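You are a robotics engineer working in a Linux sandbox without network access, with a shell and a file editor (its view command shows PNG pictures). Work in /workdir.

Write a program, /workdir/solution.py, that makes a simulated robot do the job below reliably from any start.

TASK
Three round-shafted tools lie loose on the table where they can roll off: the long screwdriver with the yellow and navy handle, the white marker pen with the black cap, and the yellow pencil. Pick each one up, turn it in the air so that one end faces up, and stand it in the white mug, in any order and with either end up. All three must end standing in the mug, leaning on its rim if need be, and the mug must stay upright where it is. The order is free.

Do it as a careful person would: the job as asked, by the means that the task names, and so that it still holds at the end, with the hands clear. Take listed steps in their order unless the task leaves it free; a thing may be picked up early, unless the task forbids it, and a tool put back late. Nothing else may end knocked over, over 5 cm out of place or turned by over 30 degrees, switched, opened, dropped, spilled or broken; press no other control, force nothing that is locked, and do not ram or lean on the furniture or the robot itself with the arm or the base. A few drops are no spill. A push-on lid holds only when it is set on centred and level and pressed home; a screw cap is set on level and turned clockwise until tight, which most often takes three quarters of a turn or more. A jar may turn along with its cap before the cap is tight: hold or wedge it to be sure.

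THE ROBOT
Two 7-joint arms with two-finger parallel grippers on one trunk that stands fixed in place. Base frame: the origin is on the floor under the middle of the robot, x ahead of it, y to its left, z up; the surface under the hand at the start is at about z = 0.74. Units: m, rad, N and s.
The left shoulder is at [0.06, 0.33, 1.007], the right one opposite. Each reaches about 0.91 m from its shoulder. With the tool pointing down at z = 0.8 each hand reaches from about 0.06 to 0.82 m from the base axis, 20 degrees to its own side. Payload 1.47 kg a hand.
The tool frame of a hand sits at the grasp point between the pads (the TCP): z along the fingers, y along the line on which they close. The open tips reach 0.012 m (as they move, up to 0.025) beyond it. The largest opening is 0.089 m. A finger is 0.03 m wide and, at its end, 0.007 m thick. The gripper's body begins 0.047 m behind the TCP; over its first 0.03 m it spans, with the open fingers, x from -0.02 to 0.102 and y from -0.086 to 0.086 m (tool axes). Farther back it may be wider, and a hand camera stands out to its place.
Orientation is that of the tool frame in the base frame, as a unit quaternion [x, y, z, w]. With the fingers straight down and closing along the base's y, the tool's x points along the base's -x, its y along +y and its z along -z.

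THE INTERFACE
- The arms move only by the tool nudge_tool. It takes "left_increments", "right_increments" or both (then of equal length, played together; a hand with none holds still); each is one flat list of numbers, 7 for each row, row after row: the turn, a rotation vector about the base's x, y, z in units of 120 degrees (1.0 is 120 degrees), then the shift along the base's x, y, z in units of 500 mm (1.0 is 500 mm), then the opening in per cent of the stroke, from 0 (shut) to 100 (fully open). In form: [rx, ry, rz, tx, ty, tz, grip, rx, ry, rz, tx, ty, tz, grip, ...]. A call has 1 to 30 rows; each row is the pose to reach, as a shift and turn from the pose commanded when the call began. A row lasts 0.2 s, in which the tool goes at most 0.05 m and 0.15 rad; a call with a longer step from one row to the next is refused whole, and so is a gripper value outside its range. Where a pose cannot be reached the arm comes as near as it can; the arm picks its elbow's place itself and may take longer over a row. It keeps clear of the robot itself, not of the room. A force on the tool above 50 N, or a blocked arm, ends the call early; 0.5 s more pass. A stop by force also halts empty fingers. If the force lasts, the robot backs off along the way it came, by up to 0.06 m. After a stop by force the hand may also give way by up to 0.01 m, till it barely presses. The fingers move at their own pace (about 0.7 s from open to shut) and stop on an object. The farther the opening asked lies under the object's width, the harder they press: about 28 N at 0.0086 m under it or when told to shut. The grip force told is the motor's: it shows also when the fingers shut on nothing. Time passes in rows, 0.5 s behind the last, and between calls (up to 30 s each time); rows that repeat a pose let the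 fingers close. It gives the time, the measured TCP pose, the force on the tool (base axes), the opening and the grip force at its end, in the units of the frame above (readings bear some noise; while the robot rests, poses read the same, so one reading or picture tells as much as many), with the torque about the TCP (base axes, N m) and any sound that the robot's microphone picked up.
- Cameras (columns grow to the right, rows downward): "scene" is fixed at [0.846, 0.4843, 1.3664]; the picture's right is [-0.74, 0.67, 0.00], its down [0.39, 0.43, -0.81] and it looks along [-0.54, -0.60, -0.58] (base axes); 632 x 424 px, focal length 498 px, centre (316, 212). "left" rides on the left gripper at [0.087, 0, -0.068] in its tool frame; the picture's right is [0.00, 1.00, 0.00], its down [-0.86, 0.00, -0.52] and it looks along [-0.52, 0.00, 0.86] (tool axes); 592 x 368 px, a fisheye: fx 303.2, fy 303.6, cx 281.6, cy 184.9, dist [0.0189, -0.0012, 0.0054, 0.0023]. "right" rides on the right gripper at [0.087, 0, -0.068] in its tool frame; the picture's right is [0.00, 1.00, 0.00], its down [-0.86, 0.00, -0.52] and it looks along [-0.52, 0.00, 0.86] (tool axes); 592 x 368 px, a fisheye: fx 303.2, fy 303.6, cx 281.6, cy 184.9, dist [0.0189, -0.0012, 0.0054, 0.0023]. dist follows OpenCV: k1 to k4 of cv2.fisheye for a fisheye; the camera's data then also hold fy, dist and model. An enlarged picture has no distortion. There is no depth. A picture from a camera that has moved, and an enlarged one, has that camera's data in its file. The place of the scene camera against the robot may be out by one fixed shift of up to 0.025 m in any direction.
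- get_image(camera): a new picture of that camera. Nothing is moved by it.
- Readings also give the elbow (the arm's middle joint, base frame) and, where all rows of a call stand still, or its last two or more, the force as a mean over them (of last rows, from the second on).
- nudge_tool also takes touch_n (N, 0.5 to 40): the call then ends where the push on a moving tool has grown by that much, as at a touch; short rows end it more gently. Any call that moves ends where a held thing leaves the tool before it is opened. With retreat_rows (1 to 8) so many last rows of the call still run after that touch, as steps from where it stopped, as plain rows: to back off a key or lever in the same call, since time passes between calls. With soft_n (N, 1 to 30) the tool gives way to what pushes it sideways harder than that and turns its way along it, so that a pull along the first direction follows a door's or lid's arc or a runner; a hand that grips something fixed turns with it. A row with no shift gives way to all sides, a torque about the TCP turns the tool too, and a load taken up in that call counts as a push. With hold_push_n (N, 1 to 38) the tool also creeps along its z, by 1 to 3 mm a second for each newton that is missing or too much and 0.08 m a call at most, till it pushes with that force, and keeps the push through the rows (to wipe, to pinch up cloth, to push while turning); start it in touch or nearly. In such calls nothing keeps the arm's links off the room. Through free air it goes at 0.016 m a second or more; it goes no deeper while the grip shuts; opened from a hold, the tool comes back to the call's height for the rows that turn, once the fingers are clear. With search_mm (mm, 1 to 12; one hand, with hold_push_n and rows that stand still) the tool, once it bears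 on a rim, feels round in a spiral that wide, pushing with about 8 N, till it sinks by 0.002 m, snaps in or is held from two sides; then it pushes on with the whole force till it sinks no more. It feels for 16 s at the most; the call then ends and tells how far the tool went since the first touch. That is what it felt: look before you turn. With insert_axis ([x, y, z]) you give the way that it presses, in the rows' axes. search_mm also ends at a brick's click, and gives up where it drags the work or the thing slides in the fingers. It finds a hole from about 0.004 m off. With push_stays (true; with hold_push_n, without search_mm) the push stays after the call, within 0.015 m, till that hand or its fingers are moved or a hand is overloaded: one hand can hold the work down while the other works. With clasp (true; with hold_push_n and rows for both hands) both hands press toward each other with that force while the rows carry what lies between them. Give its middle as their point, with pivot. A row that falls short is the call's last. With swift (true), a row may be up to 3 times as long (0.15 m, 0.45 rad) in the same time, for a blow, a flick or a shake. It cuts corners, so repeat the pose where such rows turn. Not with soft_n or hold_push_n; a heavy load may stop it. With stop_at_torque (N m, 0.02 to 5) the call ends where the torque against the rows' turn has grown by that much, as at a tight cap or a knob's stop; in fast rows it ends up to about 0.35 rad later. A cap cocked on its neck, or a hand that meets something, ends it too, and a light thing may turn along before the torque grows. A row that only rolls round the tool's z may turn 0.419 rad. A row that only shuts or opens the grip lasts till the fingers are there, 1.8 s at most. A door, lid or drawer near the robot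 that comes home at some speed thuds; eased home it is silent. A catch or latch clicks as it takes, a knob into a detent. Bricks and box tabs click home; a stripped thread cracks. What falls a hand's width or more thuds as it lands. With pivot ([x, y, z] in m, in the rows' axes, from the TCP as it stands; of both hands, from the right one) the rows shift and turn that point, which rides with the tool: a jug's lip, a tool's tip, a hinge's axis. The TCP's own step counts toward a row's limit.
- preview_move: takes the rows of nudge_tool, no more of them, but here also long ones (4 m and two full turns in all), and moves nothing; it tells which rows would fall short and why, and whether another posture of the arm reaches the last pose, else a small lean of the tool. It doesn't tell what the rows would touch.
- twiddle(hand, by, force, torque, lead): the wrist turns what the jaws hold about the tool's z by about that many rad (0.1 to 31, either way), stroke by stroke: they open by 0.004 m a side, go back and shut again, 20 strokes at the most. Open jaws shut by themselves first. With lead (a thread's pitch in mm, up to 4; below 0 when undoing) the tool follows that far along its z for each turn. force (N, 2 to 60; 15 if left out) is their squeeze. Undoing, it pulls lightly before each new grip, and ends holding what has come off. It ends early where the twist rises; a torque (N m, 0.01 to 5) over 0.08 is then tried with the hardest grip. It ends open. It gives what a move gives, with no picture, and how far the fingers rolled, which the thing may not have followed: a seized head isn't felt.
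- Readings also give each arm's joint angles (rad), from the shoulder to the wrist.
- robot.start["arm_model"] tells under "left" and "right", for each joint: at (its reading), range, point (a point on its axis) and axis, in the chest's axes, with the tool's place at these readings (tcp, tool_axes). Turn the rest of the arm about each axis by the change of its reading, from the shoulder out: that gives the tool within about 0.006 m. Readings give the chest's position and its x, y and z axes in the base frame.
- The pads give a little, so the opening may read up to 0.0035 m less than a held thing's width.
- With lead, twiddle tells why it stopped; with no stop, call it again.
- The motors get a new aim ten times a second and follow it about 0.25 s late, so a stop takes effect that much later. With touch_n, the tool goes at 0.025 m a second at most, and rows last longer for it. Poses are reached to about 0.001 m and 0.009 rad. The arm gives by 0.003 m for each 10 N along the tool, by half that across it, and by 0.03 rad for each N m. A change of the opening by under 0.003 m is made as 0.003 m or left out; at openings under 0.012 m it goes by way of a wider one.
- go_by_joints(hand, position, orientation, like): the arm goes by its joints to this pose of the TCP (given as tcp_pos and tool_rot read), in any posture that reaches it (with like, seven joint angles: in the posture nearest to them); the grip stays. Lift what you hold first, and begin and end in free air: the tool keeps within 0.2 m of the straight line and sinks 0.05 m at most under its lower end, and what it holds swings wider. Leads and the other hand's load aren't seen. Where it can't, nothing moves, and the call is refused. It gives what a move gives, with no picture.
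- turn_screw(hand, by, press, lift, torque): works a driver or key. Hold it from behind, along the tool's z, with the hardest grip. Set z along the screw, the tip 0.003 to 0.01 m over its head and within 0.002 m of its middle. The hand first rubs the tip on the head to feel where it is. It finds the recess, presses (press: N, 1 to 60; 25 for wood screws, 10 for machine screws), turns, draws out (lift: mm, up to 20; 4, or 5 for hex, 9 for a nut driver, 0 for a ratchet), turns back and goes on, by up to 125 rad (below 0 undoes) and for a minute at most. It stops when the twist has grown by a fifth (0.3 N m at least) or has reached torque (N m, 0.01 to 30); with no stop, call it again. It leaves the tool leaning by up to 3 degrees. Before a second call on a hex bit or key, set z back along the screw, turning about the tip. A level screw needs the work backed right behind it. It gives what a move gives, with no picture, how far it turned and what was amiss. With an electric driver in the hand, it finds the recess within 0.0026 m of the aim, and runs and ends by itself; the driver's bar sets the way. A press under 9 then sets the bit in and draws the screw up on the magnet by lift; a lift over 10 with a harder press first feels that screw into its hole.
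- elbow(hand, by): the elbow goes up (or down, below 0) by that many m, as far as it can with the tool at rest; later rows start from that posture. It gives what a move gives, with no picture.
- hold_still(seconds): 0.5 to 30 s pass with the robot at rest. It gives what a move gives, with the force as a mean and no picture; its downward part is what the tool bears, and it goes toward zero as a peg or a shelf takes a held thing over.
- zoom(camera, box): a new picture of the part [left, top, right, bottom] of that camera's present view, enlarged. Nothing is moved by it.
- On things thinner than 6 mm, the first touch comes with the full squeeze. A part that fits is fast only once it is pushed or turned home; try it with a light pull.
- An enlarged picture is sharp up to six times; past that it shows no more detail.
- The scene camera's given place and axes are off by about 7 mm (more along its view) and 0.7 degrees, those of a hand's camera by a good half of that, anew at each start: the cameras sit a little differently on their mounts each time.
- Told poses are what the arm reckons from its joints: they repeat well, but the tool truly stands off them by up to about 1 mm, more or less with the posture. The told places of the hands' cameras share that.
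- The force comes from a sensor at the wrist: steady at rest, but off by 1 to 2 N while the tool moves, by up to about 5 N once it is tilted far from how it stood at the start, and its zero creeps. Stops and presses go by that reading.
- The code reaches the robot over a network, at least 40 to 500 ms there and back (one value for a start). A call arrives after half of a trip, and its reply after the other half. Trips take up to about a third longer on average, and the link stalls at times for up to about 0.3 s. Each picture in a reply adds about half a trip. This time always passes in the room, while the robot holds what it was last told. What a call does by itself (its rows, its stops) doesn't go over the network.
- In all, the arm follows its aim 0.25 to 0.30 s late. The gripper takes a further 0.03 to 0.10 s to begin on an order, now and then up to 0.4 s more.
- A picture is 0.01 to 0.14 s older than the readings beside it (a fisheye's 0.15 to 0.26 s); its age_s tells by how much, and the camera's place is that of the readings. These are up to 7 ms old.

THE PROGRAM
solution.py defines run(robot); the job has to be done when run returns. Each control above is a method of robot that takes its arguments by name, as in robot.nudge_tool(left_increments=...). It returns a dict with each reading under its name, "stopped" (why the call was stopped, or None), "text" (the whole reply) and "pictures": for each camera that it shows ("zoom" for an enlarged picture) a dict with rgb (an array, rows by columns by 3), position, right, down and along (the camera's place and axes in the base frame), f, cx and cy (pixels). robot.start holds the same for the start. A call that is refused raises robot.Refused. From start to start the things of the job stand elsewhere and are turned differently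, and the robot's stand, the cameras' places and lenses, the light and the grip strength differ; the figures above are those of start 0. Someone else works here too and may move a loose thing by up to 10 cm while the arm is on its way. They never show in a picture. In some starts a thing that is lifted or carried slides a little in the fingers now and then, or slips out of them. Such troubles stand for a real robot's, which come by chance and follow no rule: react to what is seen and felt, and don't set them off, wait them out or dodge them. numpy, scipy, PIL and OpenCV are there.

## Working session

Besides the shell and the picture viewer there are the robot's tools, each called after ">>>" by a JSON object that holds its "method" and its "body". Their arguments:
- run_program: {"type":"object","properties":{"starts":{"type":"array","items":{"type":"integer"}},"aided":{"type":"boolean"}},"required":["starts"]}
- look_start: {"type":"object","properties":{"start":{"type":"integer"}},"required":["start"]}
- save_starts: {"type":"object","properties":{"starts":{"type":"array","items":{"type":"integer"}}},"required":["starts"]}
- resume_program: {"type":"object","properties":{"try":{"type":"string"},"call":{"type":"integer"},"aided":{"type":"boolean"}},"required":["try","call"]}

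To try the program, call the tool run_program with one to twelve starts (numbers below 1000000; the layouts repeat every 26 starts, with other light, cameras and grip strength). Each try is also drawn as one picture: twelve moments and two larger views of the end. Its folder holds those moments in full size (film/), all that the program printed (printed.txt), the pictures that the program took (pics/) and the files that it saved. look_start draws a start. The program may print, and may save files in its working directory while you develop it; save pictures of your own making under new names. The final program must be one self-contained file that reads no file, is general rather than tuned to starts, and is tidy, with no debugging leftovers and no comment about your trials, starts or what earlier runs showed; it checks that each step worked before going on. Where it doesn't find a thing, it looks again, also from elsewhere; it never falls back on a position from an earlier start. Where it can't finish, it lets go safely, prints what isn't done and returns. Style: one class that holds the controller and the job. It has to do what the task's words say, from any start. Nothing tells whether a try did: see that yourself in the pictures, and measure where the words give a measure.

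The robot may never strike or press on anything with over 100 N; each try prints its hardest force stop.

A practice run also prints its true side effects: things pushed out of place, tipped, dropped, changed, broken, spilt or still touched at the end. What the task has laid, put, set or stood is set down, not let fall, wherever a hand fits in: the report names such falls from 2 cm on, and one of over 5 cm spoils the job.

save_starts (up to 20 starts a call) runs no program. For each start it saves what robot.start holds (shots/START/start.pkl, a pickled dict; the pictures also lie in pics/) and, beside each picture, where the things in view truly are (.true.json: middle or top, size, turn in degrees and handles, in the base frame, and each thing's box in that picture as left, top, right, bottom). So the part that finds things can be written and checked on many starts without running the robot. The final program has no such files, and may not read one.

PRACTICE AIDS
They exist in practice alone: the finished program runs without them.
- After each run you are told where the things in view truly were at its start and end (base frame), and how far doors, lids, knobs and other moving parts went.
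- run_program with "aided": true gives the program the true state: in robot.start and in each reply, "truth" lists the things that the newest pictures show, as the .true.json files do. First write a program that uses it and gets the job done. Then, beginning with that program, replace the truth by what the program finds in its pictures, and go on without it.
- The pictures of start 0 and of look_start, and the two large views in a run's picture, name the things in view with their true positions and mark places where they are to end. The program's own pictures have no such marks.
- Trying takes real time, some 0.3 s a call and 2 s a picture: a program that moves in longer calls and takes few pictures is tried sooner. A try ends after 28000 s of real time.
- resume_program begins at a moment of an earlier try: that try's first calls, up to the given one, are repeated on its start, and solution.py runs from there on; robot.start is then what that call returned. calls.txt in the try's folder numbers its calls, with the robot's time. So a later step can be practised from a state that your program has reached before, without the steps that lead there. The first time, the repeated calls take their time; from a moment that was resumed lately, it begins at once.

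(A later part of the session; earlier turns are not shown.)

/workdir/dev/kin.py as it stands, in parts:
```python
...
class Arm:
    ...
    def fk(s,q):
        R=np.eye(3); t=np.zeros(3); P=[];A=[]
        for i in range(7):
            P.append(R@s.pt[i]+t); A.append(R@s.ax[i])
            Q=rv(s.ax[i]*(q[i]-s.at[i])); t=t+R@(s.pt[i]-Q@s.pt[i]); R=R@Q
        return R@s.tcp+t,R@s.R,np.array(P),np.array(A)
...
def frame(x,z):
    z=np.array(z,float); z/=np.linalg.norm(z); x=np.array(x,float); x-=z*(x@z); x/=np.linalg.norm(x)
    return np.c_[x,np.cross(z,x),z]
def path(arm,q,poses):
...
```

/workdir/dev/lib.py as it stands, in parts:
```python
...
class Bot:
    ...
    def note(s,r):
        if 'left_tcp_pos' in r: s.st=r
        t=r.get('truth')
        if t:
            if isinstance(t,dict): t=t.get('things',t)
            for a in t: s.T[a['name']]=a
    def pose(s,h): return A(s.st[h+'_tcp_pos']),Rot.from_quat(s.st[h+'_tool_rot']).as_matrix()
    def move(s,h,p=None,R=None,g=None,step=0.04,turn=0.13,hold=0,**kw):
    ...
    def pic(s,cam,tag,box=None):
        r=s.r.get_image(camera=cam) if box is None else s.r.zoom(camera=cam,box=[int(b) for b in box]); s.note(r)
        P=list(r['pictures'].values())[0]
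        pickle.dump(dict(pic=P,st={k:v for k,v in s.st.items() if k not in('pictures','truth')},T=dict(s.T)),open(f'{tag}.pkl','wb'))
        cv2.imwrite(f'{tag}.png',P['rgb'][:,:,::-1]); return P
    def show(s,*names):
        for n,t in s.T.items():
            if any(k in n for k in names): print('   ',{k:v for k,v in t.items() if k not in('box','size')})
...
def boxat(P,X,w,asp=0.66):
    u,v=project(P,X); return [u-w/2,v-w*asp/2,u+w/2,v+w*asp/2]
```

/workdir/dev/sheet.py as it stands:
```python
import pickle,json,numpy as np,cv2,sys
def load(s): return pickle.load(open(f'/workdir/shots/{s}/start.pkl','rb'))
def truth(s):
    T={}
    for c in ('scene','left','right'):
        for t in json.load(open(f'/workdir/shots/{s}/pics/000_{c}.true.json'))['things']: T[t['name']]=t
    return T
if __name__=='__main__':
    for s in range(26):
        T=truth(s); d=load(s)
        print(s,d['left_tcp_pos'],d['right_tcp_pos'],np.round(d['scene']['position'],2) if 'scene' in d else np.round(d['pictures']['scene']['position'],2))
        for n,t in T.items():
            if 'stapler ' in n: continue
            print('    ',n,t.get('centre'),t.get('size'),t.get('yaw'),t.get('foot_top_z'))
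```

```bash
cd /workdir; ls runs/003_start2 runs/003_start2/*/ | head -70; head -22 runs/003_start2/printed.txt | cut -c1-330
```

```text
runs/003_start2:
above.pkl
above.png
above_l.pkl
above_l.png
calls.txt
film
film.png
fing.pkl
fing.png
fing2.pkl
fing2.png
held.pkl
held.png
in.pkl
in.png
in2.pkl
in2.png
in3.pkl
in3.png
in4.pkl
in4.png
mugz.pkl
mugz.png
pics
printed.txt
sd_near.pkl
sd_near.png
sd_top.pkl
sd_top.png
sd_zoom.pkl
sd_zoom.png
solution.py

runs/003_start2/film/:
00_0s.png
01_5s.png
02_5s.png
03_12s.png
04_18s.png
05_18s.png
06_20s.png
07_20s.png
08_27s.png
09_62s.png
10_62s.png
11_62s.png

runs/003_start2/pics/:
000_left.json
000_left.png
000_right.json
000_right.png
000_scene.json
000_scene.png
002_zoom.json
002_zoom.png
004_left.json
004_left.png
005_zoom.json
005_zoom.png
008_left.json
008_left.png
009_zoom.json
009_zoom.png
013_zoom.json
013_zoom.png
015_left.json
015_left.png
020_scene.json
<class 'list'>
right t 2.2 to [ 0.35 -0.4   1.1 ] err [0.0006 0.0007 0.0002] 0.002 F [0.2, 0.0, 0.0] T [-0.01, 0.01, 0.0] w 0.089 0.0 q [1.1, -1.011, -0.702, 2.14, -0.604, 1.833, -2.641] None 
left t 4.6 to [0.4691 0.0863 0.95  ] err [ 0.0007  0.0011 -0.001 ] 0.0024 F [0.2, 0.1, -0.1] T [-0.01, 0.02, 0.0] w 0.0528 0.1 q [2.346, -0.201, -1.745, 2.042, -0.225, 1.077, -3.032] None 
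{'position': array([0.398 , 0.1346, 1.0167]), 'right': array([0.5613, 0.8276, 0.0007]), 'down': array([ 0.7073, -0.4801,  0.519 ]), 'along': array([ 0.4298, -0.2908, -0.8548]), 'f': 446.3, 'cx': 299.4, 'cy': 339.8, 'age_s': 0.21} (592, 592, 3)
left t 6.8 to [0.4691 0.0863 0.8   ] err [-0.0008 -0.0002 -0.0005] 0.0039 F [-0.3, -0.2, -0.2] T [0.01, -0.03, 0.0] w 0.0528 0.0 q [2.606, -0.618, -2.019, 2.164, -0.771, 0.846, -2.662] None 
left t 10.1 to [0.4691 0.0863 0.767 ] err [-0.0002  0.0006 -0.0005] 0.0014 F [0.2, 0.0, 0.2] T [0.0, 0.03, 0.01] w 0.0528 0.1 q [2.669, -0.684, -2.107, 2.162, -0.864, 0.796, -2.606] None 
left t 12.1 to [0.4691 0.0863 0.767 ] err [-0.0002  0.0007 -0.0004] 0.0024 F [-0.2, 0.5, 0.3] T [-0.04, -0.01, 0.01] w 0.0294 27.5 q [2.669, -0.684, -2.107, 2.162, -0.864, 0.798, -2.606] None 
left t 15.4 to [0.4691 0.0863 0.9   ] err [-0.0001  0.0003  0.0001] 0.0014 F [0.1, 0.0, -1.1] T [0.0, 0.0, 0.0] w 0.0294 27.7 q [2.379, -0.485, -1.719, 2.096, -0.564, 1.044, -2.787] None 
    {'name': 'navy-striped screwdriver', 'centre': [0.524, 0.05, 0.888], 'yaw': -34.0, 'tilt': 0, 'foot_top_z': [0.873, 0.903]}
left t 17.9 to [0.4691 0.0863 0.95  ] err [ 0.0006  0.0009 -0.0119] 0.2266 F [0.0, -0.2, -1.2] T [0.02, -0.01, 0.0] w 0.0294 27.4 q [2.642, -1.71, -1.007, 1.937, -1.497, 2.145, -3.065] None 
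left t 18.8 to [0.4691 0.0863 0.98  ] err [ 0.0004  0.0006 -0.042 ] 2.3297 F [-0.1, -0.2, -1.1] T [0.01, -0.01, 0.0] w 0.0294 27.9 q [2.641, -1.709, -1.009, 1.939, -1.497, 2.143, -3.065] None 
left t 19.7 to [0.785  0.0689 1.0514] err [-0.3138  0.0182 -0.1126] 2.5771 F [0.0, 0.0, -1.4] T [-0.01, -0.01, 0.01] w 0.0294 28.1 q [2.69, -1.778, -0.948, 1.934, -1.557, 2.22, -3.065] None 
    {'name': 'mug', 'centre': [0.746, 0.077, 0.787], 'yaw': -73.0, 'tilt': 0, 'foot_top_z': [0.74, 0.835], 'handles': [[0.762, 0.025, 0.795]]}
    {'name': 'navy-striped screwdriver', 'centre': [0.486, 0.023, 0.927], 'yaw': -77.0, 'tilt': 0, 'foot_top_z': [0.911, 0.942]}
left t 21.3 to [0.785  0.0689 0.9614] err [-0.3148  0.0182 -0.0341] 2.5812 F [0.2, -0.1, -0.9] T [0.01, 0.02, 0.0] w 0.0294 28.0 q [2.648, -1.759, -1.002, 1.958, -1.541, 2.164, -3.058] None 
left t 22.8 to [0.785  0.0689 0.9164] err [-0.3145  0.0202 -0.0048] 2.5891 F [-0.1, -0.1, -1.2] T [-0.01, -0.02, 0.0] w 0.0294 28.0 q [2.608, -1.754, -1.054, 1.983, -1.538, 2.115, -3.058] None 
time: 22.8
left_tcp_pos: [0.4705, 0.0891, 0.9116]
left_tool_rot: [0.616, 0.788, -0.001, -0.001]
left_wrist_force: [-0.1, -0.1, -1.2]
left_torque: [-0.01, -0.02, 0.0]
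left_gripper_width: 0.0294
```

View /workdir/runs/003_start2/film.png

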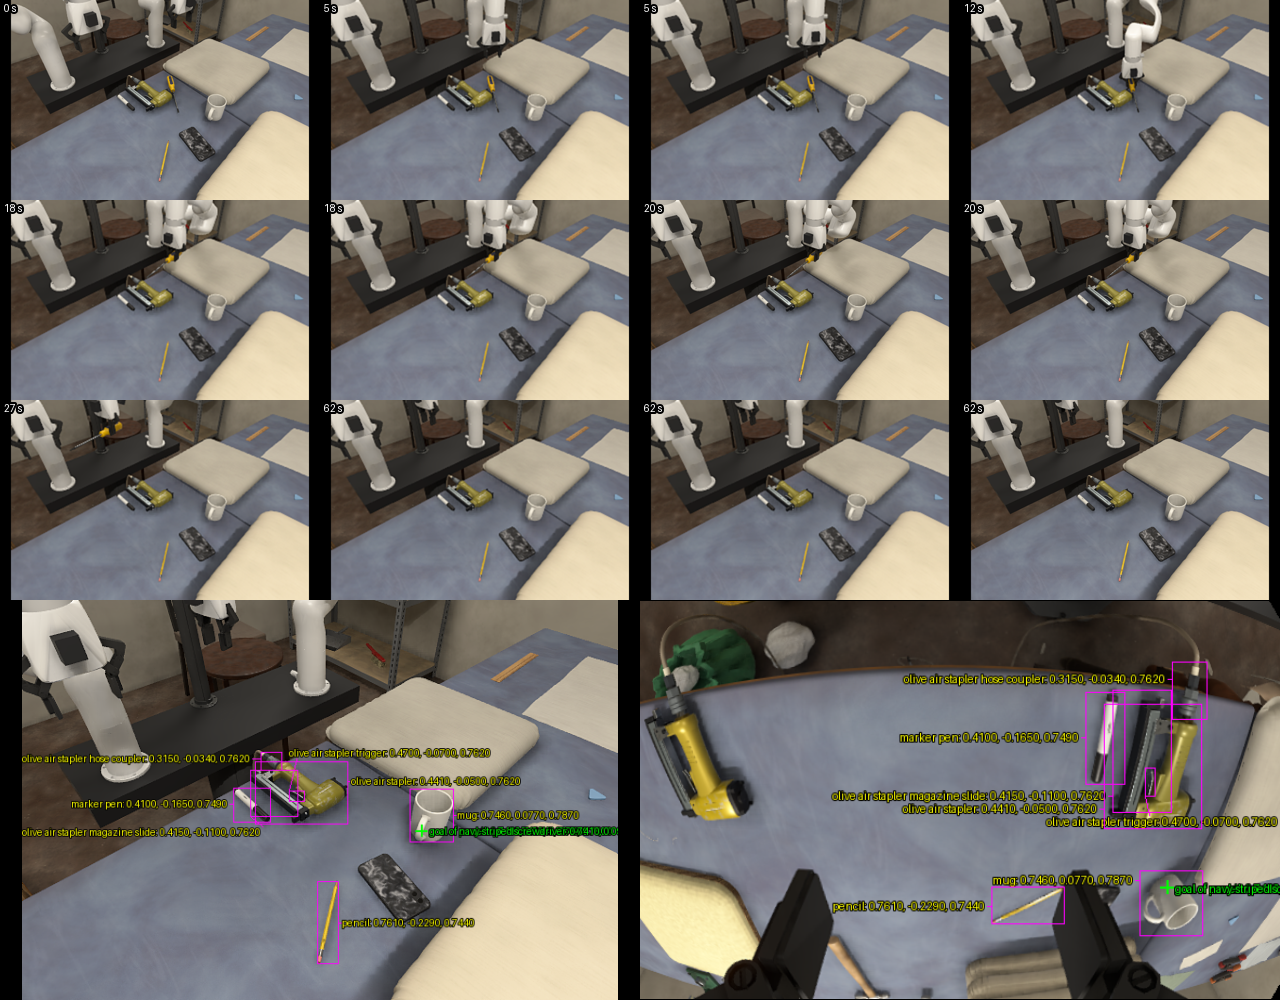

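```bash
cd /workdir; cat > dev/cat.py <<'E'
import sys,cv2,numpy as np
out=sys.argv[1]; n=int(sys.argv[2]); H=int(sys.argv[3]); ims=[]
for f in sys.argv[4:]:
    im=cv2.imread(f); W=int(H*1.5); s=min(H/im.shape[0],W/im.shape[1]); im=cv2.resize(im,None,fx=s,fy=s,interpolation=cv2.INTER_AREA if s<1 else cv2.INTER_CUBIC)
    c=np.zeros((H,W,3),np.uint8); c[:im.shape[0],:im.shape[1]]=im[:H,:W]; cv2.putText(c,'/'.join(f.split('/')[-2:])[-34:],(3,14),0,0.45,(0,255,0),1); ims.append(c)
while len(ims)%n: ims.append(ims[0]*0)
cv2.imwrite(out,np.vstack([np.hstack(ims[i:i+n]) for i in range(0,len(ims),n)]))
E
cd runs/003_start2; python3 ../../dev/cat.py ../../dev/o.png 3 400 mugz.png sd_zoom.png sd_near.png fing.png fing2.png held.png; cat calls.txt | cut -c1-150 | head -8
```

```text
1 2.2 s nudge_tool
2 2.4 s zoom
3 4.6 s nudge_tool
4 4.8 s get_image
5 5.2 s zoom
6 6.8 s nudge_tool
7 7.0 s get_image
8 7.4 s zoom
```

View /workdir/dev/o.png

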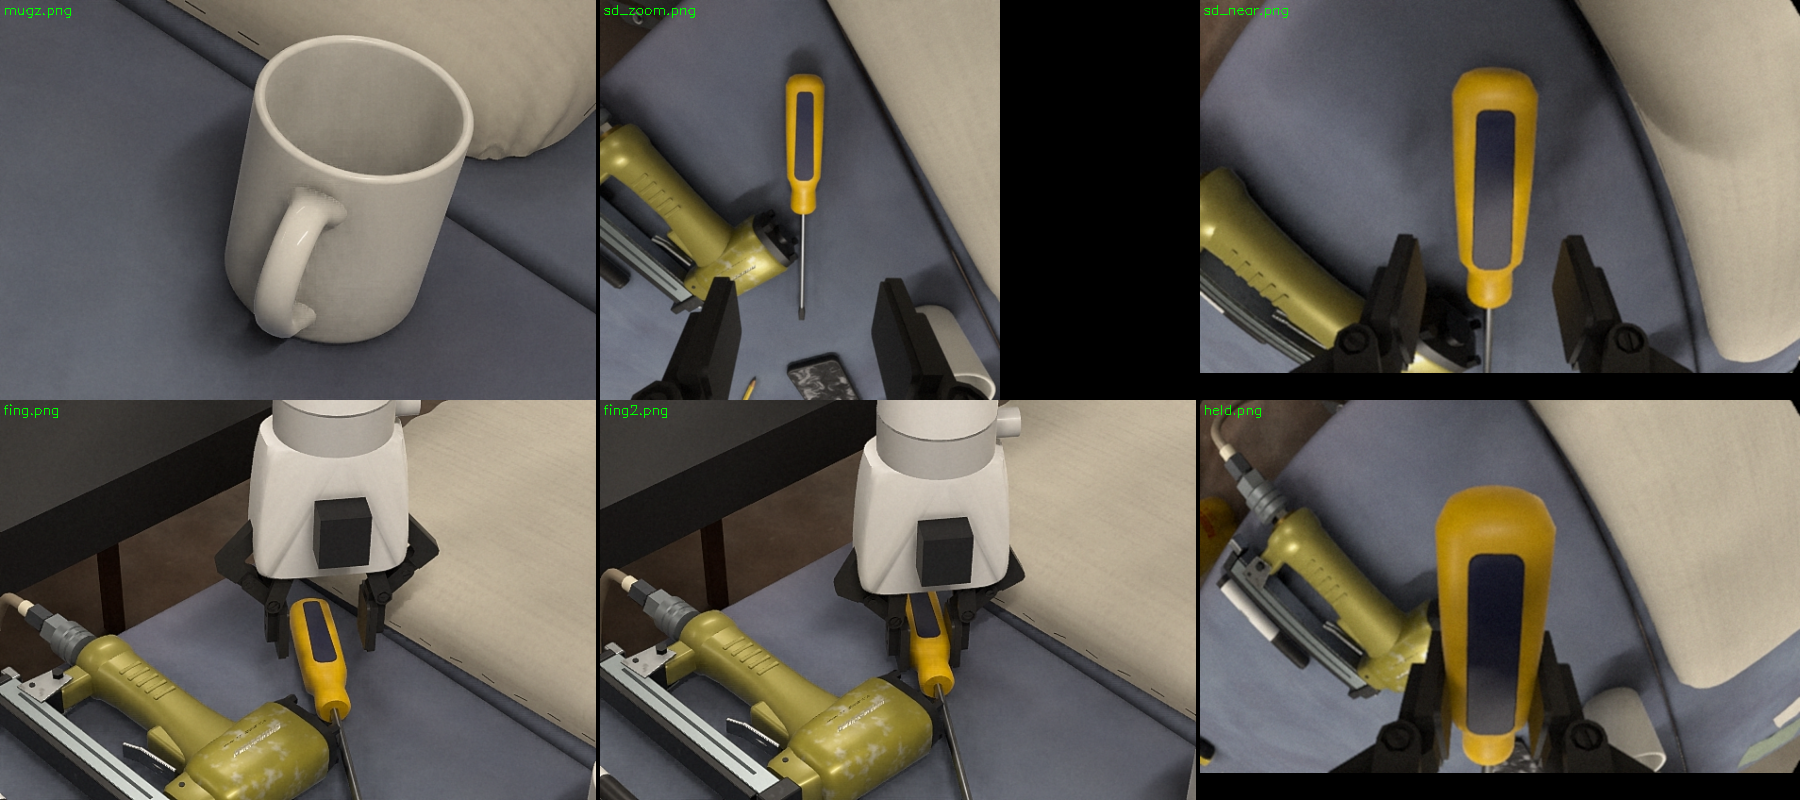

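```bash
cd /workdir; cat >> dev/kin.py <<'E'
def nice_ik(arm,p,R,q,it=150,m=0.12):
    q=np.array(q,float); W=np.array([0,0,1.,0,0.1,0,0.05])
    for k in range(it):
        p0,R0,P,A=arm.fk(q); e=np.r_[p-p0,0.3*Rot.from_matrix(R@R0.T).as_rotvec()]
        J=np.vstack([np.cross(A,p0-P).T,0.3*A.T]); Ji=J.T@np.linalg.inv(J@J.T+2e-4*np.eye(6))
        n=np.linalg.svd(J)[2][-1]
        dq=Ji@e-(0.3*n*(n@(W*q)) if k<it-20 else 0); dq*=min(1,0.25/max(1e-9,abs(dq).max()))
        q=np.clip(q+dq,arm.rng[:,0]+m,arm.rng[:,1]-m)
    return q,np.linalg.norm(e)
def best_ik(arm,p,R,cost=None):
    out=[]; az=np.arctan2(p[1]-arm.pt[0][1],p[0]-arm.pt[0][0])*arm.ax[0][2]
    for q5,q6 in((0,1),(0,-0.5),(1.5,0.6),(-1.5,0.6)):
        for q7 in(-2,0,2):
            q,e=nice_ik(arm,p,R,[az,0.5,0,1.7,q5,q6,q7])
            if e<1e-3: out.append(q)
    return sorted(out,key=cost or (lambda q:q[2]**2+0.1*q[4]**2+0.05*q[6]**2))
E
cat >> dev/lib.py <<'E'
def joints(b,h,p,R,like=None):
    arm=Arm(b.r.start if 'arm_model' in b.r.start else pickle.load(open('/workdir/shots/0/start.pkl','rb')),h); q=best_ik(arm,A(p,float),R)[0] if like is None else like
    t=b.st['time']
    r=b.r.go_by_joints(hand=h,position=[float(a) for a in p],orientation=[float(a) for a in Rot.from_matrix(R).as_quat()],like=[float(a) for a in q]); b.note(r); b.cmd[h]=(A(p,float),R)
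    pm,Rm=b.pose(h); print('JOINTS',h,'dt',round(b.st['time']-t,1),'want',q,'got',b.st[h+'_joint angles'],'err',pm-p,'w',b.st[h+'_gripper_width'],r['stopped'],'wrist',arm.fk(q)[2][5])
    return r
E
cat > solution.py <<'E'
import sys; sys.path.insert(0,'/workdir/dev')
from lib import *
def run(robot):
    b=Bot(robot)
    S=robot.start['pictures']['scene']
    sd=b.T['navy-striped screwdriver']; c=A(sd['centre']); y=np.radians(sd['yaw']); d=A([np.cos(y),np.sin(y),0])
    mug=A(b.T['mug']['centre'])-A([np.cos(np.radians(b.T['mug']['yaw'])),np.sin(np.radians(b.T['mug']['yaw'])),0])*0.019
    joints(b,'right',[0.45,-0.4,1.1],frame([-1,0,0],-UP))
    g=c-d*0.075; R=frame(-d,-UP)
    b.move('left',[g[0],g[1],0.95],R,g=60)
    b.move('left',[g[0],g[1],0.767],R,step=0.02)
    b.move('left',g=0,hold=3)
    b.move('left',[g[0],g[1],0.9],R,step=0.02,hold=4)
    az=np.arctan2(mug[1]-.33,mug[0]-.06)-0.2; u=A([np.cos(az),np.sin(az),0])
    b.move('left',[g[0],g[1],0.95],frame(A([0,-1,0]),-UP))
    r=joints(b,'left',[g[0],g[1],1.0],frame(u,-UP)); print(r['text'])
    L=0.132+0.075
    def at(lean,foot):
        x=UP*np.cos(lean)+u*np.sin(lean); return foot+x*L,frame(x,u)
    foot=A([mug[0],mug[1],0.745])-u*0.028; x=at(0.45,foot)[1][:,0]
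    joints(b,'left',*at(0.45,foot+x*0.13))
    b.pic('scene','above'); b.pic('left','above_l'); b.show('screw','mug')
    r=b.move('left',*at(0.45,foot+x*0.025),step=0.02)
    r=b.move('left',*at(0.45,foot+x*0.01-UP*0.02),step=0.005,touch_n=4); print(r['text'][:300])
    p,R=b.pose('left'); foot=p-R[:,0]*L; print('foot',foot,mug)
    if np.linalg.norm(foot-mug)>0.07: return
    b.pic('scene','in',boxat(S,mug+UP*0.07,220)); b.show('screw','mug')
    b.move('left',*at(0.56,foot+UP*0.001),turn=0.03)
    b.pic('scene','in2',boxat(S,mug+UP*0.07,220)); b.show('screw','mug')
    b.move('left',g=50,hold=3)
    b.pic('scene','in3',boxat(S,mug+UP*0.07,220)); b.show('screw','mug')
    p,R=b.cmd['left']; b.move('left',p-R[:,2]*0.1)
    for i in range(3):
        robot.hold_still(seconds=30)
        b.pic('scene','in4',boxat(S,mug+UP*0.07,220)); b.show('screw','mug')
E
```

```text
(no output)
```

>>> {"method": "run_program", "body": {"starts": [2], "aided": true}}

```text
start 2: the program ran to its end; ended at 32 s after 12 calls; force stops 0; side effects: screwdriver a is still touched; picture: runs/004_start2/film.png
truly, at the start (base frame, m): marker pen middle [0.41, -0.165, 0.749], turned 0.0 degrees; mug middle [0.746, 0.077, 0.787], turned -73.0 degrees; pencil middle [0.761, -0.229, 0.744], turned 126.0 degrees; navy-striped screwdriver middle [0.523, 0.05, 0.755], turned -34.0 degrees; olive air stapler magazine slide middle [0.415, -0.11, 0.762], slid to 0.0 (shut 0.0, open 0.11); olive air stapler middle [0.441, -0.05, 0.762], turned -89.0 degrees; linen cover middle [0.522, 0.4, 0.779], its own corners [[0.291, 0.607, 0.751], [0.313, 0.17, 0.75], [0.747, 0.2, 0.742], [0.725, 0.622, 0.742]], 82% lying open; olive air stapler hose coupler middle [0.315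, -0.034, 0.762], turned -89.0 degrees; olive air stapler trigger middle [0.47, -0.07, 0.762], turned to -0.0 degrees (shut 0.0, open 14.0); linen tie middle [0.273, 0.283, 0.696], its own corners [[0.268, 0.297, 0.619], [0.271, 0.265, 0.62], [0.3, 0.269, 0.763], [0.299, 0.302, 0.762]], 28% lying open; backing strip middle [0.28, 0.365, 0.715], its own corners [[0.251, 0.551, 0.679], [0.296, 0.178, 0.67], [0.305, 0.179, 0.751], [0.285, 0.553, 0.751]], 44% lying open
truly, at the end (base frame, m): marker pen middle [0.41, -0.165, 0.749], turned 0.0 degrees; mug middle [0.746, 0.077, 0.787], turned -73.0 degrees; pencil middle [0.761, -0.229, 0.744], turned 126.0 degrees; navy-striped screwdriver middle [0.808, 0.055, 0.872], turned -27.0 degrees; mobile phone middle [0.793, -0.083, 0.745], turned -102.0 degrees; olive air stapler middle [0.441, -0.05, 0.762], turned -89.0 degrees; olive air stapler trigger middle [0.47, -0.07, 0.762], turned to -0.0 degrees (shut 0.0, open 14.0); seat cushion middle [1.172, -0.1, 0.935]; finished seat pad middle [1.172, -0.1, 0.908], turned -85.0 degrees; seat cushion middle [1.169, -0.098, 0.88]; finished seat pad middle [1.169, -0.098, 0.854], turned -83.0 degrees; seat cushion middle [1.166, -0.104, 0.827]; finished seat pad middle [1.166, -0.104, 0.8], turned -86.0 degrees; seat cushion middle [1.163, -0.102, 0.774]; olive air stapler magazine slide middle [0.415, -0.11, 0.762], slid to 0.0 (shut 0.0, open 0.11)
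truly, parts that move: olive air stapler magazine slide slides from 0 (shut) to 110 (open) mm: 0 at the start, 0 to 0 on the way, 0 at the end; olive air stapler trigger turns from 0 (shut) to 14 (open) degrees: -0 at the start, -0 to -0 on the way, -0 at the end
0.2 to [0.4608 0.0919 0.95  ] err [ 0.0001  0.0002 -0.0002] 0.0024 F [-0.1, 0.0, -1.2] T [0.0, -0.02, 0.0] w 0.0294 27.6 q [2.332, -0.019, -1.789, 2.087, -0.023, 1.047, -1.019] None 
JOINTS left dt 3.5 want [ 0.5359 -0.0318  0.      1.9812  0.0001  1.1922  0.004 ] got [0.648, -0.031, -0.11, 1.983, -0.007, 1.189, 0.002] err [ 0.0006 -0.0001  0.0001] w 0.0294 None wrist [0.3954 0.1308 1.2468]
time: 23.7
left_tcp_pos: [0.4614, 0.0918, 1.0001]
left_tool_rot: [0.964, -0.265, 0.002, 0.0]
left_wrist_force: [0.0, 0.1, -0.8]
left_torque: [-0.01, -0.01, 0.0]
left_gripper_width: 0.0294
left_grip_force: 27.6
left_joint angles: [0.648, -0.031, -0.11, 1.983, -0.007, 1.189, 0.002]
left_elbow: [0.0982, 0.309, 1.302]
right_tcp_pos: [0.4501, -0.3998, 1.0999]
right_tool_rot: [-0.001, 1.0, -0.001, -0.002]
right_wrist_force: [-0.1, 0.3, -0.1]
right_torque: [-0.04, -0.01, 0.0]
right_gripper_width: 0.089
right_grip_force: 0.1
right_joint angles: [1.388, 0.843, -2.155, 1.883, 0.682, 1.759, 2.327]
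right_elbow: [0.1389, -0.142, 1.2241]
chest position: [0.0001, 0.0001, 1.0069]
chest axes: [[1.0, 0.0, 0.0], [0.0, 1.0, 0.0], [0.0, 0.0, 1.0]]
JOINTS left dt 4.0 want [ 0.217   0.8024  0.0119  1.5435 -0.426  -0.8192  0.2915] got [0.833, 1.21, -1.239, 1.431, -0.26, -1.038, 1.271] err [ 0.     -0.0002 -0.0001] w 0.0294 None wrist [0.5923 0.2078 0.9885]
    {'name': 'mug', 'centre': [0.746, 0.077, 0.787], 'yaw': -73.0, 'tilt': 0, 'foot_top_z': [0.74, 0.835], 'handles': [[0.762, 0.025, 0.795]]}
    {'name': 'navy-striped screwdriver', 'centre': [0.808, 0.056, 0.983], 'yaw': -28.0, 'tilt': 91, 'foot_top_z': [0.85, 1.115]}
left t 30.4 to [0.7939 0.0637 0.9564] err [-0.0001  0.     -0.0001] 0.0002 F [-0.2, -0.5, -0.7] T [0.06, 0.1, 0.04] w 0.0294 28.1 q [0.805, 1.401, -1.141, 1.41, -0.038, -1.094, 1.129] None 
left t 31.8 to [0.7939 0.0637 0.9214] err [-0.0003 -0.0002  0.0293] 0.0002 F [-0.4, 0.0, 0.9] T [0.08, 0.11, 0.02] w 0.0294 27.8 q [0.801, 1.408, -1.131, 1.407, -0.03, -1.096, 1.117] stopped in row 3 (left hand): the force on the tool changed by as much as was asked; the commanded pose now lies on the row's line, as far along as the tool got 
time: 31.8
left_tcp_pos: [0.7936, 0.0635, 0.9507]
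left_tool_rot: [0.682, -0.186, 0.682, 0.186]
left_wrist_force: [-0.4, 0.0, 0.9]
left_torque: [0.08, 0.11, 0.02]
left_gripper_width: 0.0294
left_grip_force: 27.8
left_joint angles: [0.801, 1.408, -1.131, 1.407, -0.03, -1.096, 1.117]
left_elbow: [0.297
foot [0.7936 0.0635 0.7437] [0.7404 0.0952 0.787 ]
```

```bash
cd /workdir; head -3 runs/004_start2/printed.txt | cut -c1-330; cd runs/004_start2; python3 ../../dev/cat.py ../../dev/o.png 2 424 above.png above_l.png film/11*.png film/06*.png
```

```text
JOINTS right dt 6.6 want [ 1.4171  0.8126 -2.1562  1.8881  0.6607  1.7381  2.3494] got [1.389, 0.843, -2.155, 1.883, 0.682, 1.761, 2.328] err [0.     0.0004 0.0002] w 0.089 None wrist [ 0.3966 -0.3458  1.3468]
left t 8.5 to [0.4608 0.0919 0.95  ] err [ 0.0003  0.0003 -0.0002] 0.0029 F [0.2, 0.0, 0.2] T [-0.02, 0.02, -0.01] w 0.0528 0.1 q [2.197, -0.162, -1.609, 2.077, -0.187, 1.07, -3.056] None 
left t 11.2 to [0.4608 0.0919 0.767 ] err [-0.0007 -0.0003 -0.0005] 0.0021 F [-0.2, -0.3, -0.1] T [0.04, -0.02, 0.0] w 0.0528 0.1 q [2.672, -0.634, -2.128, 2.203, -0.822, 0.757, -2.625] None 
```

View /workdir/dev/o.png

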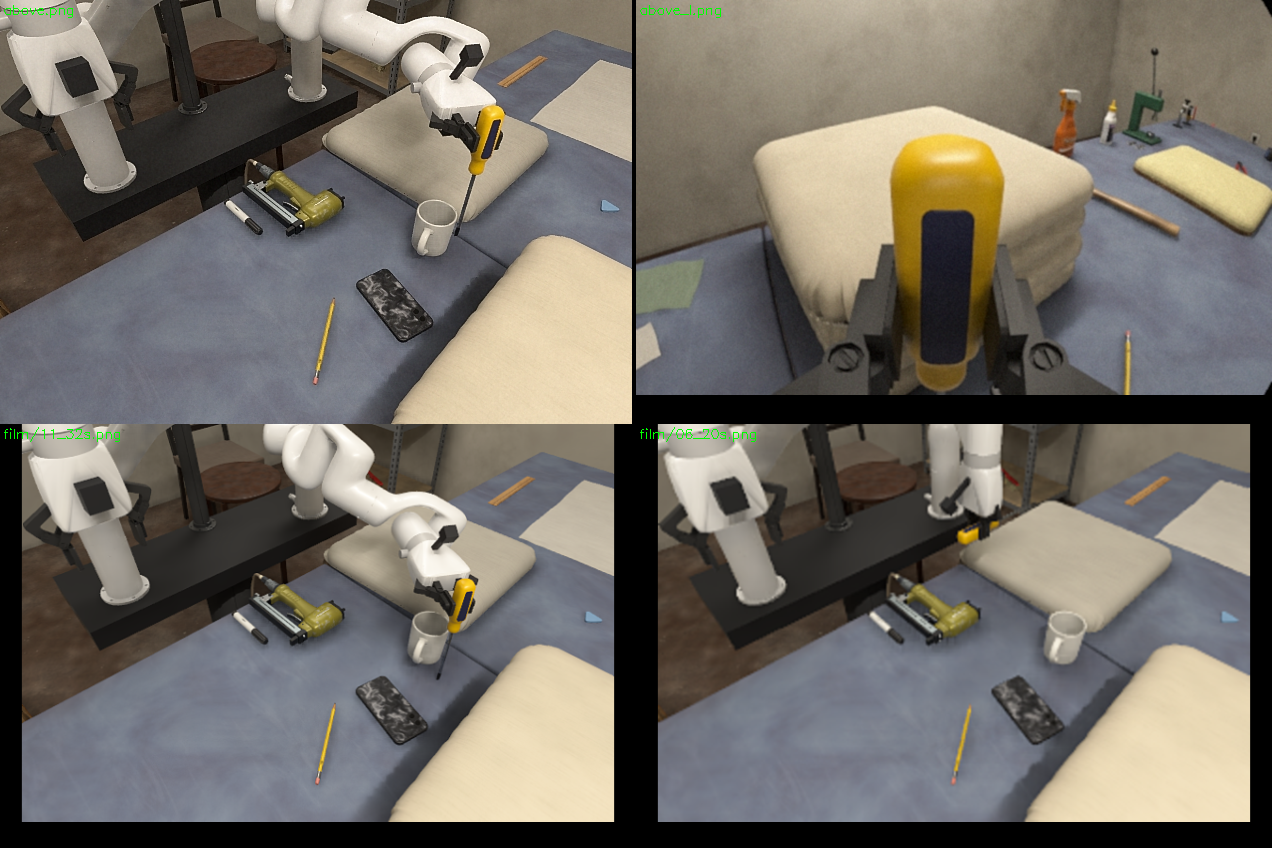

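```bash
cd /workdir; python3 - <<'E'
s=open('solution.py').read()
s=s.replace("return foot+x*L,frame(x,u)","R=frame(x,u*np.cos(lean)-UP*np.sin(lean)); return foot+x*L-R[:,2]*0.012,R")
s=s.replace("foot=p-R[:,0]*L;","foot=p-R[:,0]*L+R[:,2]*0.012;")
s=s.replace("    joints(b,'right',[0.45,-0.4,1.1],frame([-1,0,0],-UP))\n","    b.move('right',[0.45,-0.35,1.1])\n")
s=s.replace("r=joints(b,'left',[g[0],g[1],1.0],frame(u,-UP)); print(r['text'])","b.move('left',[g[0],g[1],1.0],frame(u,-UP))\n    r=robot.preview_move(left_increments=[0,-0.3,0,0.6,0,0,0, 0,-0.5,0,1.2,0,0,0]); print(r)")
s=s.replace("joints(b,'left',*at(0.45,foot+x*0.13))","b.move('left',*at(0.45,foot+x*0.13))")
s=s.replace("; print(r['text'][:300])","")
open('solution.py','w').write(s)
E
```

```text
(no output)
```

>>> {"method": "run_program", "body": {"starts": [2], "aided": true}}

```text
start 2: the program ran to its end; ended at 124 s after 25 calls; force stops 0; side effects: mug tipped; mug was pushed out of place; picture: runs/005_start2/film.png
truly, at the start (base frame, m): marker pen middle [0.41, -0.165, 0.749], turned 0.0 degrees; mug middle [0.746, 0.077, 0.787], turned -73.0 degrees; pencil middle [0.761, -0.229, 0.744], turned 126.0 degrees; navy-striped screwdriver middle [0.523, 0.05, 0.755], turned -34.0 degrees; olive air stapler magazine slide middle [0.415, -0.11, 0.762], slid to 0.0 (shut 0.0, open 0.11); olive air stapler middle [0.441, -0.05, 0.762], turned -89.0 degrees; linen cover middle [0.522, 0.4, 0.779], its own corners [[0.291, 0.607, 0.751], [0.313, 0.17, 0.75], [0.747, 0.2, 0.742], [0.725, 0.622, 0.742]], 82% lying open; olive air stapler hose coupler middle [0.315, -0.034, 0.762], turned -89.0 degrees; olive air stapler trigger middle [0.47, -0.07, 0.762], turned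 to -0.0 degrees (shut 0.0, open 14.0); linen tie middle [0.273, 0.283, 0.696], its own corners [[0.268, 0.297, 0.619], [0.271, 0.265, 0.62], [0.3, 0.269, 0.763], [0.299, 0.302, 0.762]], 28% lying open; backing strip middle [0.28, 0.365, 0.715], its own corners [[0.251, 0.551, 0.679], [0.296, 0.178, 0.67], [0.305, 0.179, 0.751], [0.285, 0.553, 0.751]], 44% lying open
truly, at the end (base frame, m): marker pen middle [0.41, -0.165, 0.749], turned 0.0 degrees; mug middle [0.793, 0.039, 0.771], turned -128.0 degrees; pencil middle [0.761, -0.229, 0.744], turned 126.0 degrees; navy-striped screwdriver middle [0.864, -0.03, 0.76], turned 117.0 degrees; mobile phone middle [0.792, -0.083, 0.745], turned -102.0 degrees; olive air stapler middle [0.441, -0.05, 0.762], turned -89.0 degrees; olive air stapler trigger middle [0.47, -0.07, 0.762], turned to -0.0 degrees (shut 0.0, open 14.0); olive air stapler magazine slide middle [0.415, -0.11, 0.762], slid to 0.0 (shut 0.0, open 0.11); linen cover middle [0.522, 0.4, 0.779], its own corners [[0.291, 0.607, 0.751], [0.313, 0.17, 0.75], [0.747, 0.2, 0.742], [0.725, 0.622, 0.742]], 82% lying open; spare seat pad middle [0.522, 0.4, 0.747], turned -87.0 degrees
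truly, parts that move: olive air stapler magazine slide slides from 0 (shut) to 110 (open) mm: 0 at the start, 0 to 0 on the way, 0 at the end; olive air stapler trigger turns from 0 (shut) to 14 (open) degrees: -0 at the start, -0 to -0 on the way, -0 at the end
6, 0.08, -0.01] w 0.0294 28.0 q [2.852, -0.97, -2.4, 1.307, -2.157, -0.01, 1.487] stopped in row 6 (left hand): the force on the tool changed by as much as was asked; the commanded pose now lies on the row's line, as far along as the tool got 
foot [0.7219 0.1062 0.7508] [0.7404 0.0952 0.787 ]
    {'name': 'mug', 'centre': [0.746, 0.077, 0.787], 'yaw': -73.0, 'tilt': 0, 'foot_top_z': [0.74, 0.835], 'handles': [[0.762, 0.025, 0.795]]}
    {'name': 'navy-striped screwdriver', 'centre': [0.773, 0.077, 0.867], 'yaw': 150.0, 'tilt': 65, 'foot_top_z': [0.741, 0.993]}
left t 26.9 to [0.8079 0.0555 0.9336] err [-0.0001 -0.0004 -0.0001] 0.0075 F [-0.7, 0.5, -0.3] T [0.11, 0.12, 0.03] w 0.0294 27.8 q [2.927, -0.976, -2.475, 1.342, -1.374, 0.035, 0.745] None 
    {'name': 'mug', 'centre': [0.747, 0.076, 0.788], 'yaw': -73.0, 'tilt': 1, 'foot_top_z': [0.739, 0.836], 'handles': [[0.762, 0.025, 0.795]]}
    {'name': 'navy-striped screwdriver', 'centre': [0.783, 0.07, 0.861], 'yaw': 149.0, 'tilt': 59, 'foot_top_z': [0.74, 0.982]}
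left t 29.0 to [0.8079 0.0555 0.9336] err [ 0.0001 -0.0006  0.0004] 0.0086 F [0.1, -0.1, 0.3] T [0.02, 0.06, 0.01] w 0.0448 0.0 q [2.929, -0.976, -2.477, 1.34, -1.377, 0.033, 0.749] None 
    {'name': 'mug', 'centre': [0.793, 0.039, 0.771], 'yaw': -128.0, 'tilt': 89, 'foot_top_z': [0.709, 0.832], 'handles': [[0.77, -0.004, 0.747]]}
    {'name': 'navy-striped screwdriver', 'centre': [0.864, -0.03, 0.76], 'yaw': 117.0, 'tilt': 90, 'foot_top_z': [0.74, 0.78]}
left t 30.6 to [0.7348 0.0985 0.9867] err [ 0.0003 -0.0011 -0.    ] 0.0086 F [0.2, 0.0, -0.2] T [-0.01, 0.03, 0.01] w 0.0448 0.0 q [2.585, -0.742, -2.222, 1.698, -1.66, 0.059, 1.014] None 
    {'name': 'mug', 'centre': [0.793, 0.039, 0.771], 'yaw': -128.0, 'tilt': 89, 'foot_top_z': [0.709, 0.832], 'handles': [[0.77, -0.004, 0.747]]}
    {'name': 'navy-striped screwdriver', 'centre': [0.864, -0.03, 0.76], 'yaw': 117.0, 'tilt': 90, 'foot_top_z': [0.74, 0.78]}
    {'name': 'mug', 'centre': [0.793, 0.039, 0.771], 'yaw': -128.0, 'tilt': 89, 'foot_top_z': [0.709, 0.832], 'handles': [[0.77, -0.004, 0.747]]}
    {'name': 'navy-striped screwdriver', 'centre': [0.864, -0.03, 0.76], 'yaw': 117.0, 'tilt': 90, 'foot_top_z': [0.74, 0.78]}
    {'name': 'mug', 'centre': [0.793, 0.039, 0.771], 'yaw': -128.0, 'tilt': 89, 'foot_top_z': [0.709, 0.832], 'handles': [[0.77, -0.004, 0.747]]}
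    {'name': 'navy-striped screwdriver', 'centre': [0.864, -0.03, 0.76], 'yaw': 117.0, 'tilt': 90, 'foot_top_z': [0.74, 0.78]}
```

```bash
cd /workdir; sed -n 6,12p runs/005_start2/printed.txt | cut -c1-1200; cd runs/005_start2; python3 ../../dev/cat.py ../../dev/o.png 2 400 above.png in.png in2.png in3.png
```

```text
left t 14.9 to [0.4608 0.0919 0.95  ] err [ 0.0001  0.0002 -0.0001] 0.004 F [-0.2, 0.2, -1.1] T [-0.03, -0.03, 0.0] w 0.0294 27.7 q [2.349, -0.023, -1.806, 2.086, -0.024, 1.051, -1.018] None 
left t 17.2 to [0.4608 0.0919 1.    ] err [ 0.0003 -0.      0.0004] 0.0044 F [0.1, -0.2, -1.3] T [0.01, -0.01, 0.02] w 0.0294 28.3 q [2.353, 0.122, -1.866, 1.981, 0.124, 1.196, -0.094] None 
{'stopped': None, 'text': 'left hand would fall short: row 2 (row 2: the arm is stretched; short by 0.17 m and 0.227 rad; no clear posture reaches the last pose from here)', 'left hand would fall short': 'row 2 (row 2: the arm is stretched; short by 0.17 m and 0.227 rad; no clear posture reaches the last pose from here)', 'truth': [{'name': 'marker pen', 'centre': [0.41, -0.165, 0.749], 'size': [0.135, 0.02, 0.018], 'yaw': 0.0, 'tilt': 0, 'foot_top_z': [0.74, 0.758]}, {'name': 'mug', 'centre': [0.746, 0.077, 0.787], 'size': [0.116, 0.078, 0.095], 'yaw': -73.0, 'tilt': 0, 'foot_top_z': [0.74, 0.835], 'handles': [[0.762, 0.025, 0.795]]}, {'name': 'pencil', 'centre': [0.761, -0.229, 0.744], 'size': [0.172, 0.008, 0.008], 'yaw': 126.0, 'tilt': 0, 'foot_top_z': [0.74, 0.748]}, {'name': 'navy-striped screwdriver', 'centre': [0.396, 0.131, 0.988], 'size': [0.264, 0.03, 0.03], 'yaw': 149.0, 'tilt': 0, 'foot_top_z': [0.972, 1.003]}, {'name': 'olive air stapler', 'centre': [0.441, -0.05, 0.762], 'size': [0.163, 0.044, 0.215], 'yaw': -89.0, 'tilt': 90, 'foot_top_z': [0.74, 0.784]}, {'name':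 'olive air stapler trigger', 'centre': [0.47, -0.07, 0.762], 'moves': 'turns', 'axis': [0.0, 0.0, -1.0]
left t 20.2 to [0.8333 0.0405 1.0537] err [-0.0001 -0.0009  0.0011] 0.005 F [-0.3, -0.3, -0.1] T [0.08, 0.12, 0.04] w 0.0294 27.6 q [2.993, -0.878, -2.457, 1.258, -0.831, 0.075, 0.286] None 
    {'name': 'mug', 'centre': [0.746, 0.077, 0.787], 'yaw': -73.0, 'tilt': 0, 'foot_top_z': [0.74, 0.835], 'handles': [[0.762, 0.025, 0.795]]}
    {'name': 'navy-striped screwdriver', 'centre': [0.815, 0.052, 0.98], 'yaw': 149.0, 'tilt': 64, 'foot_top_z': [0.854, 1.105]}
left t 23.0 to [0.794  0.0636 0.9591] err [0.     0.0005 0.0004] 0.0061 F [-0.2, 0.0, -0.6] T [0.05, 0.08, 0.03] w 0.0294 28.3 q [2.92, -0.916, -2.515, 1.283, -2.03, -0.072, 1.454] None 
```

View /workdir/dev/o.png

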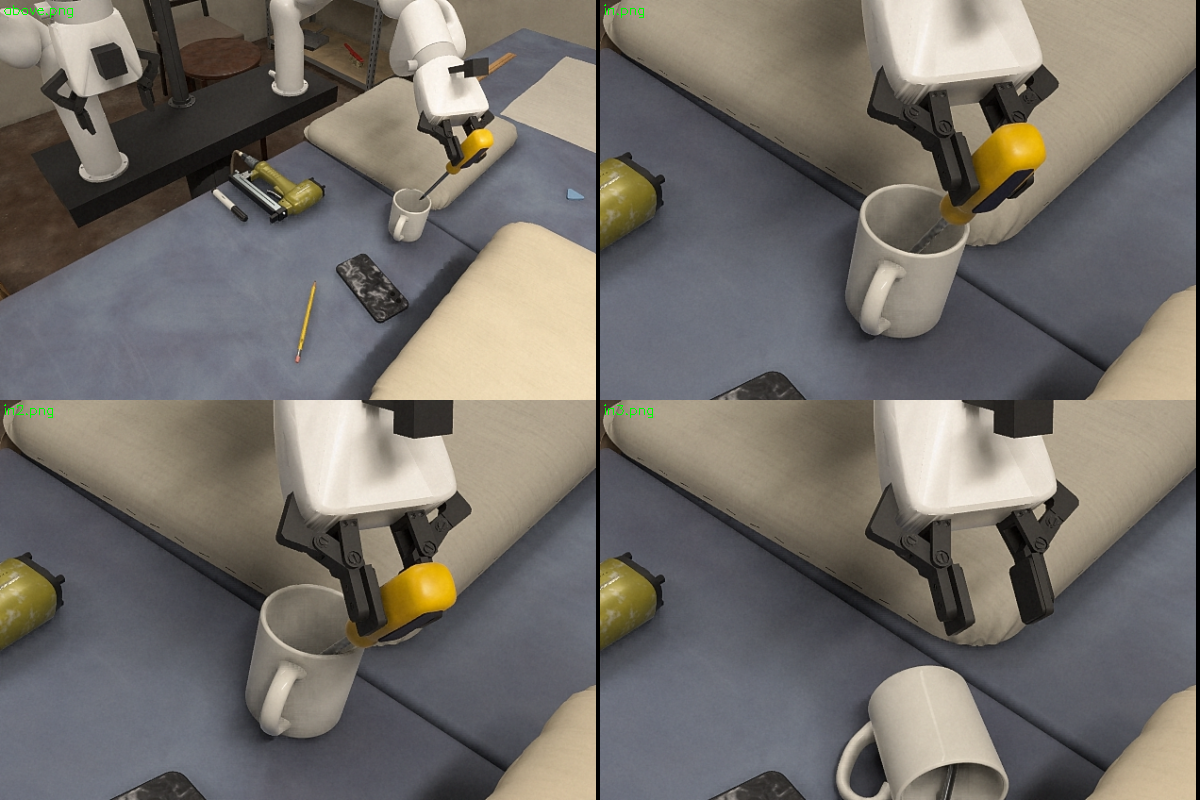

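```bash
cd /workdir
cat > solution.py <<'E'
import sys; sys.path.insert(0,'/workdir/dev')
from lib import *
def run(robot):
    b=Bot(robot)
    S=robot.start['pictures']['scene']
    sd=b.T['navy-striped screwdriver']; c=A(sd['centre']); y=np.radians(sd['yaw']); d=A([np.cos(y),np.sin(y),0])
    mug=A(b.T['mug']['centre'])-A([np.cos(np.radians(b.T['mug']['yaw'])),np.sin(np.radians(b.T['mug']['yaw'])),0])*0.019
    for g in (100,70,45,25,10,0):
        b.move('right',[0.5,-0.3,0.775],g=g,hold=4)
        b.move('right',[0.5,-0.3,0.745],step=0.003,touch_n=3)
        print('TOUCH',g,b.st['right_gripper_width'],b.st['right_tcp_pos'],b.st['right_wrist_force'])
    b.move('right',[0.5,-0.3,1.0],g=100)
    L=0.215
    g=c+d*(L-0.132); R=frame(d,-UP)
    b.move('left',[g[0],g[1],1.0],frame([0,-1,0],-UP),g=28)
    b.move('left',[g[0],g[1],0.88],R,hold=1)
    b.pic('left','hover')
    b.move('left',[g[0],g[1],0.78],R,step=0.02,touch_n=5)
    b.move('left',[g[0],g[1],0.767],R,step=0.02,touch_n=5)
    b.pic('scene','grip',boxat(S,g,170))
    b.move('left',g=0,hold=3)
    b.move('left',[g[0],g[1],0.87],R,step=0.02,hold=4)
    b.pic('scene','lift'); b.show('screw')
    az=np.arctan2(mug[1]-.33,mug[0]-.06)-0.1; u=A([np.cos(az),np.sin(az),0])
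    def at(lean,foot):
        x=UP*np.cos(lean)+u*np.sin(lean); R=frame(x,u*np.cos(lean)-UP*np.sin(lean)); return foot+x*L-R[:,2]*0.012,R
    foot=A([mug[0],mug[1],0.747])+u*0.006; le=0.1; x=at(le,foot)[1][:,0]
    b.move('left',[g[0],g[1],1.05],R)
    b.move('left',*at(le,foot+x*0.12),hold=2)
    b.pic('scene','above'); b.show('screw','mug'); print('expect centre',foot+x*(0.12+0.132))
    r=b.move('left',*at(le,foot+x*0.02),step=0.02)
    r=b.move('left',*at(le,foot-x*0.02),step=0.005,touch_n=3)
    p,R=b.pose('left'); foot=p-R[:,0]*L+R[:,2]*0.012; print('foot',foot,mug,u)
    b.pic('scene','in',boxat(S,mug+UP*0.07,220)); b.show('screw','mug')
    b.move('left',g=25,hold=3)
    b.pic('scene','in3',boxat(S,mug+UP*0.07,220)); b.show('screw','mug')
    p,R=b.cmd['left']; b.move('left',p-R[:,2]*0.1)
    for i in range(2):
        robot.hold_still(seconds=30)
        b.pic('scene','in4',boxat(S,mug+UP*0.07,220)); b.show('screw','mug')
E
```

```text
(no output)
```

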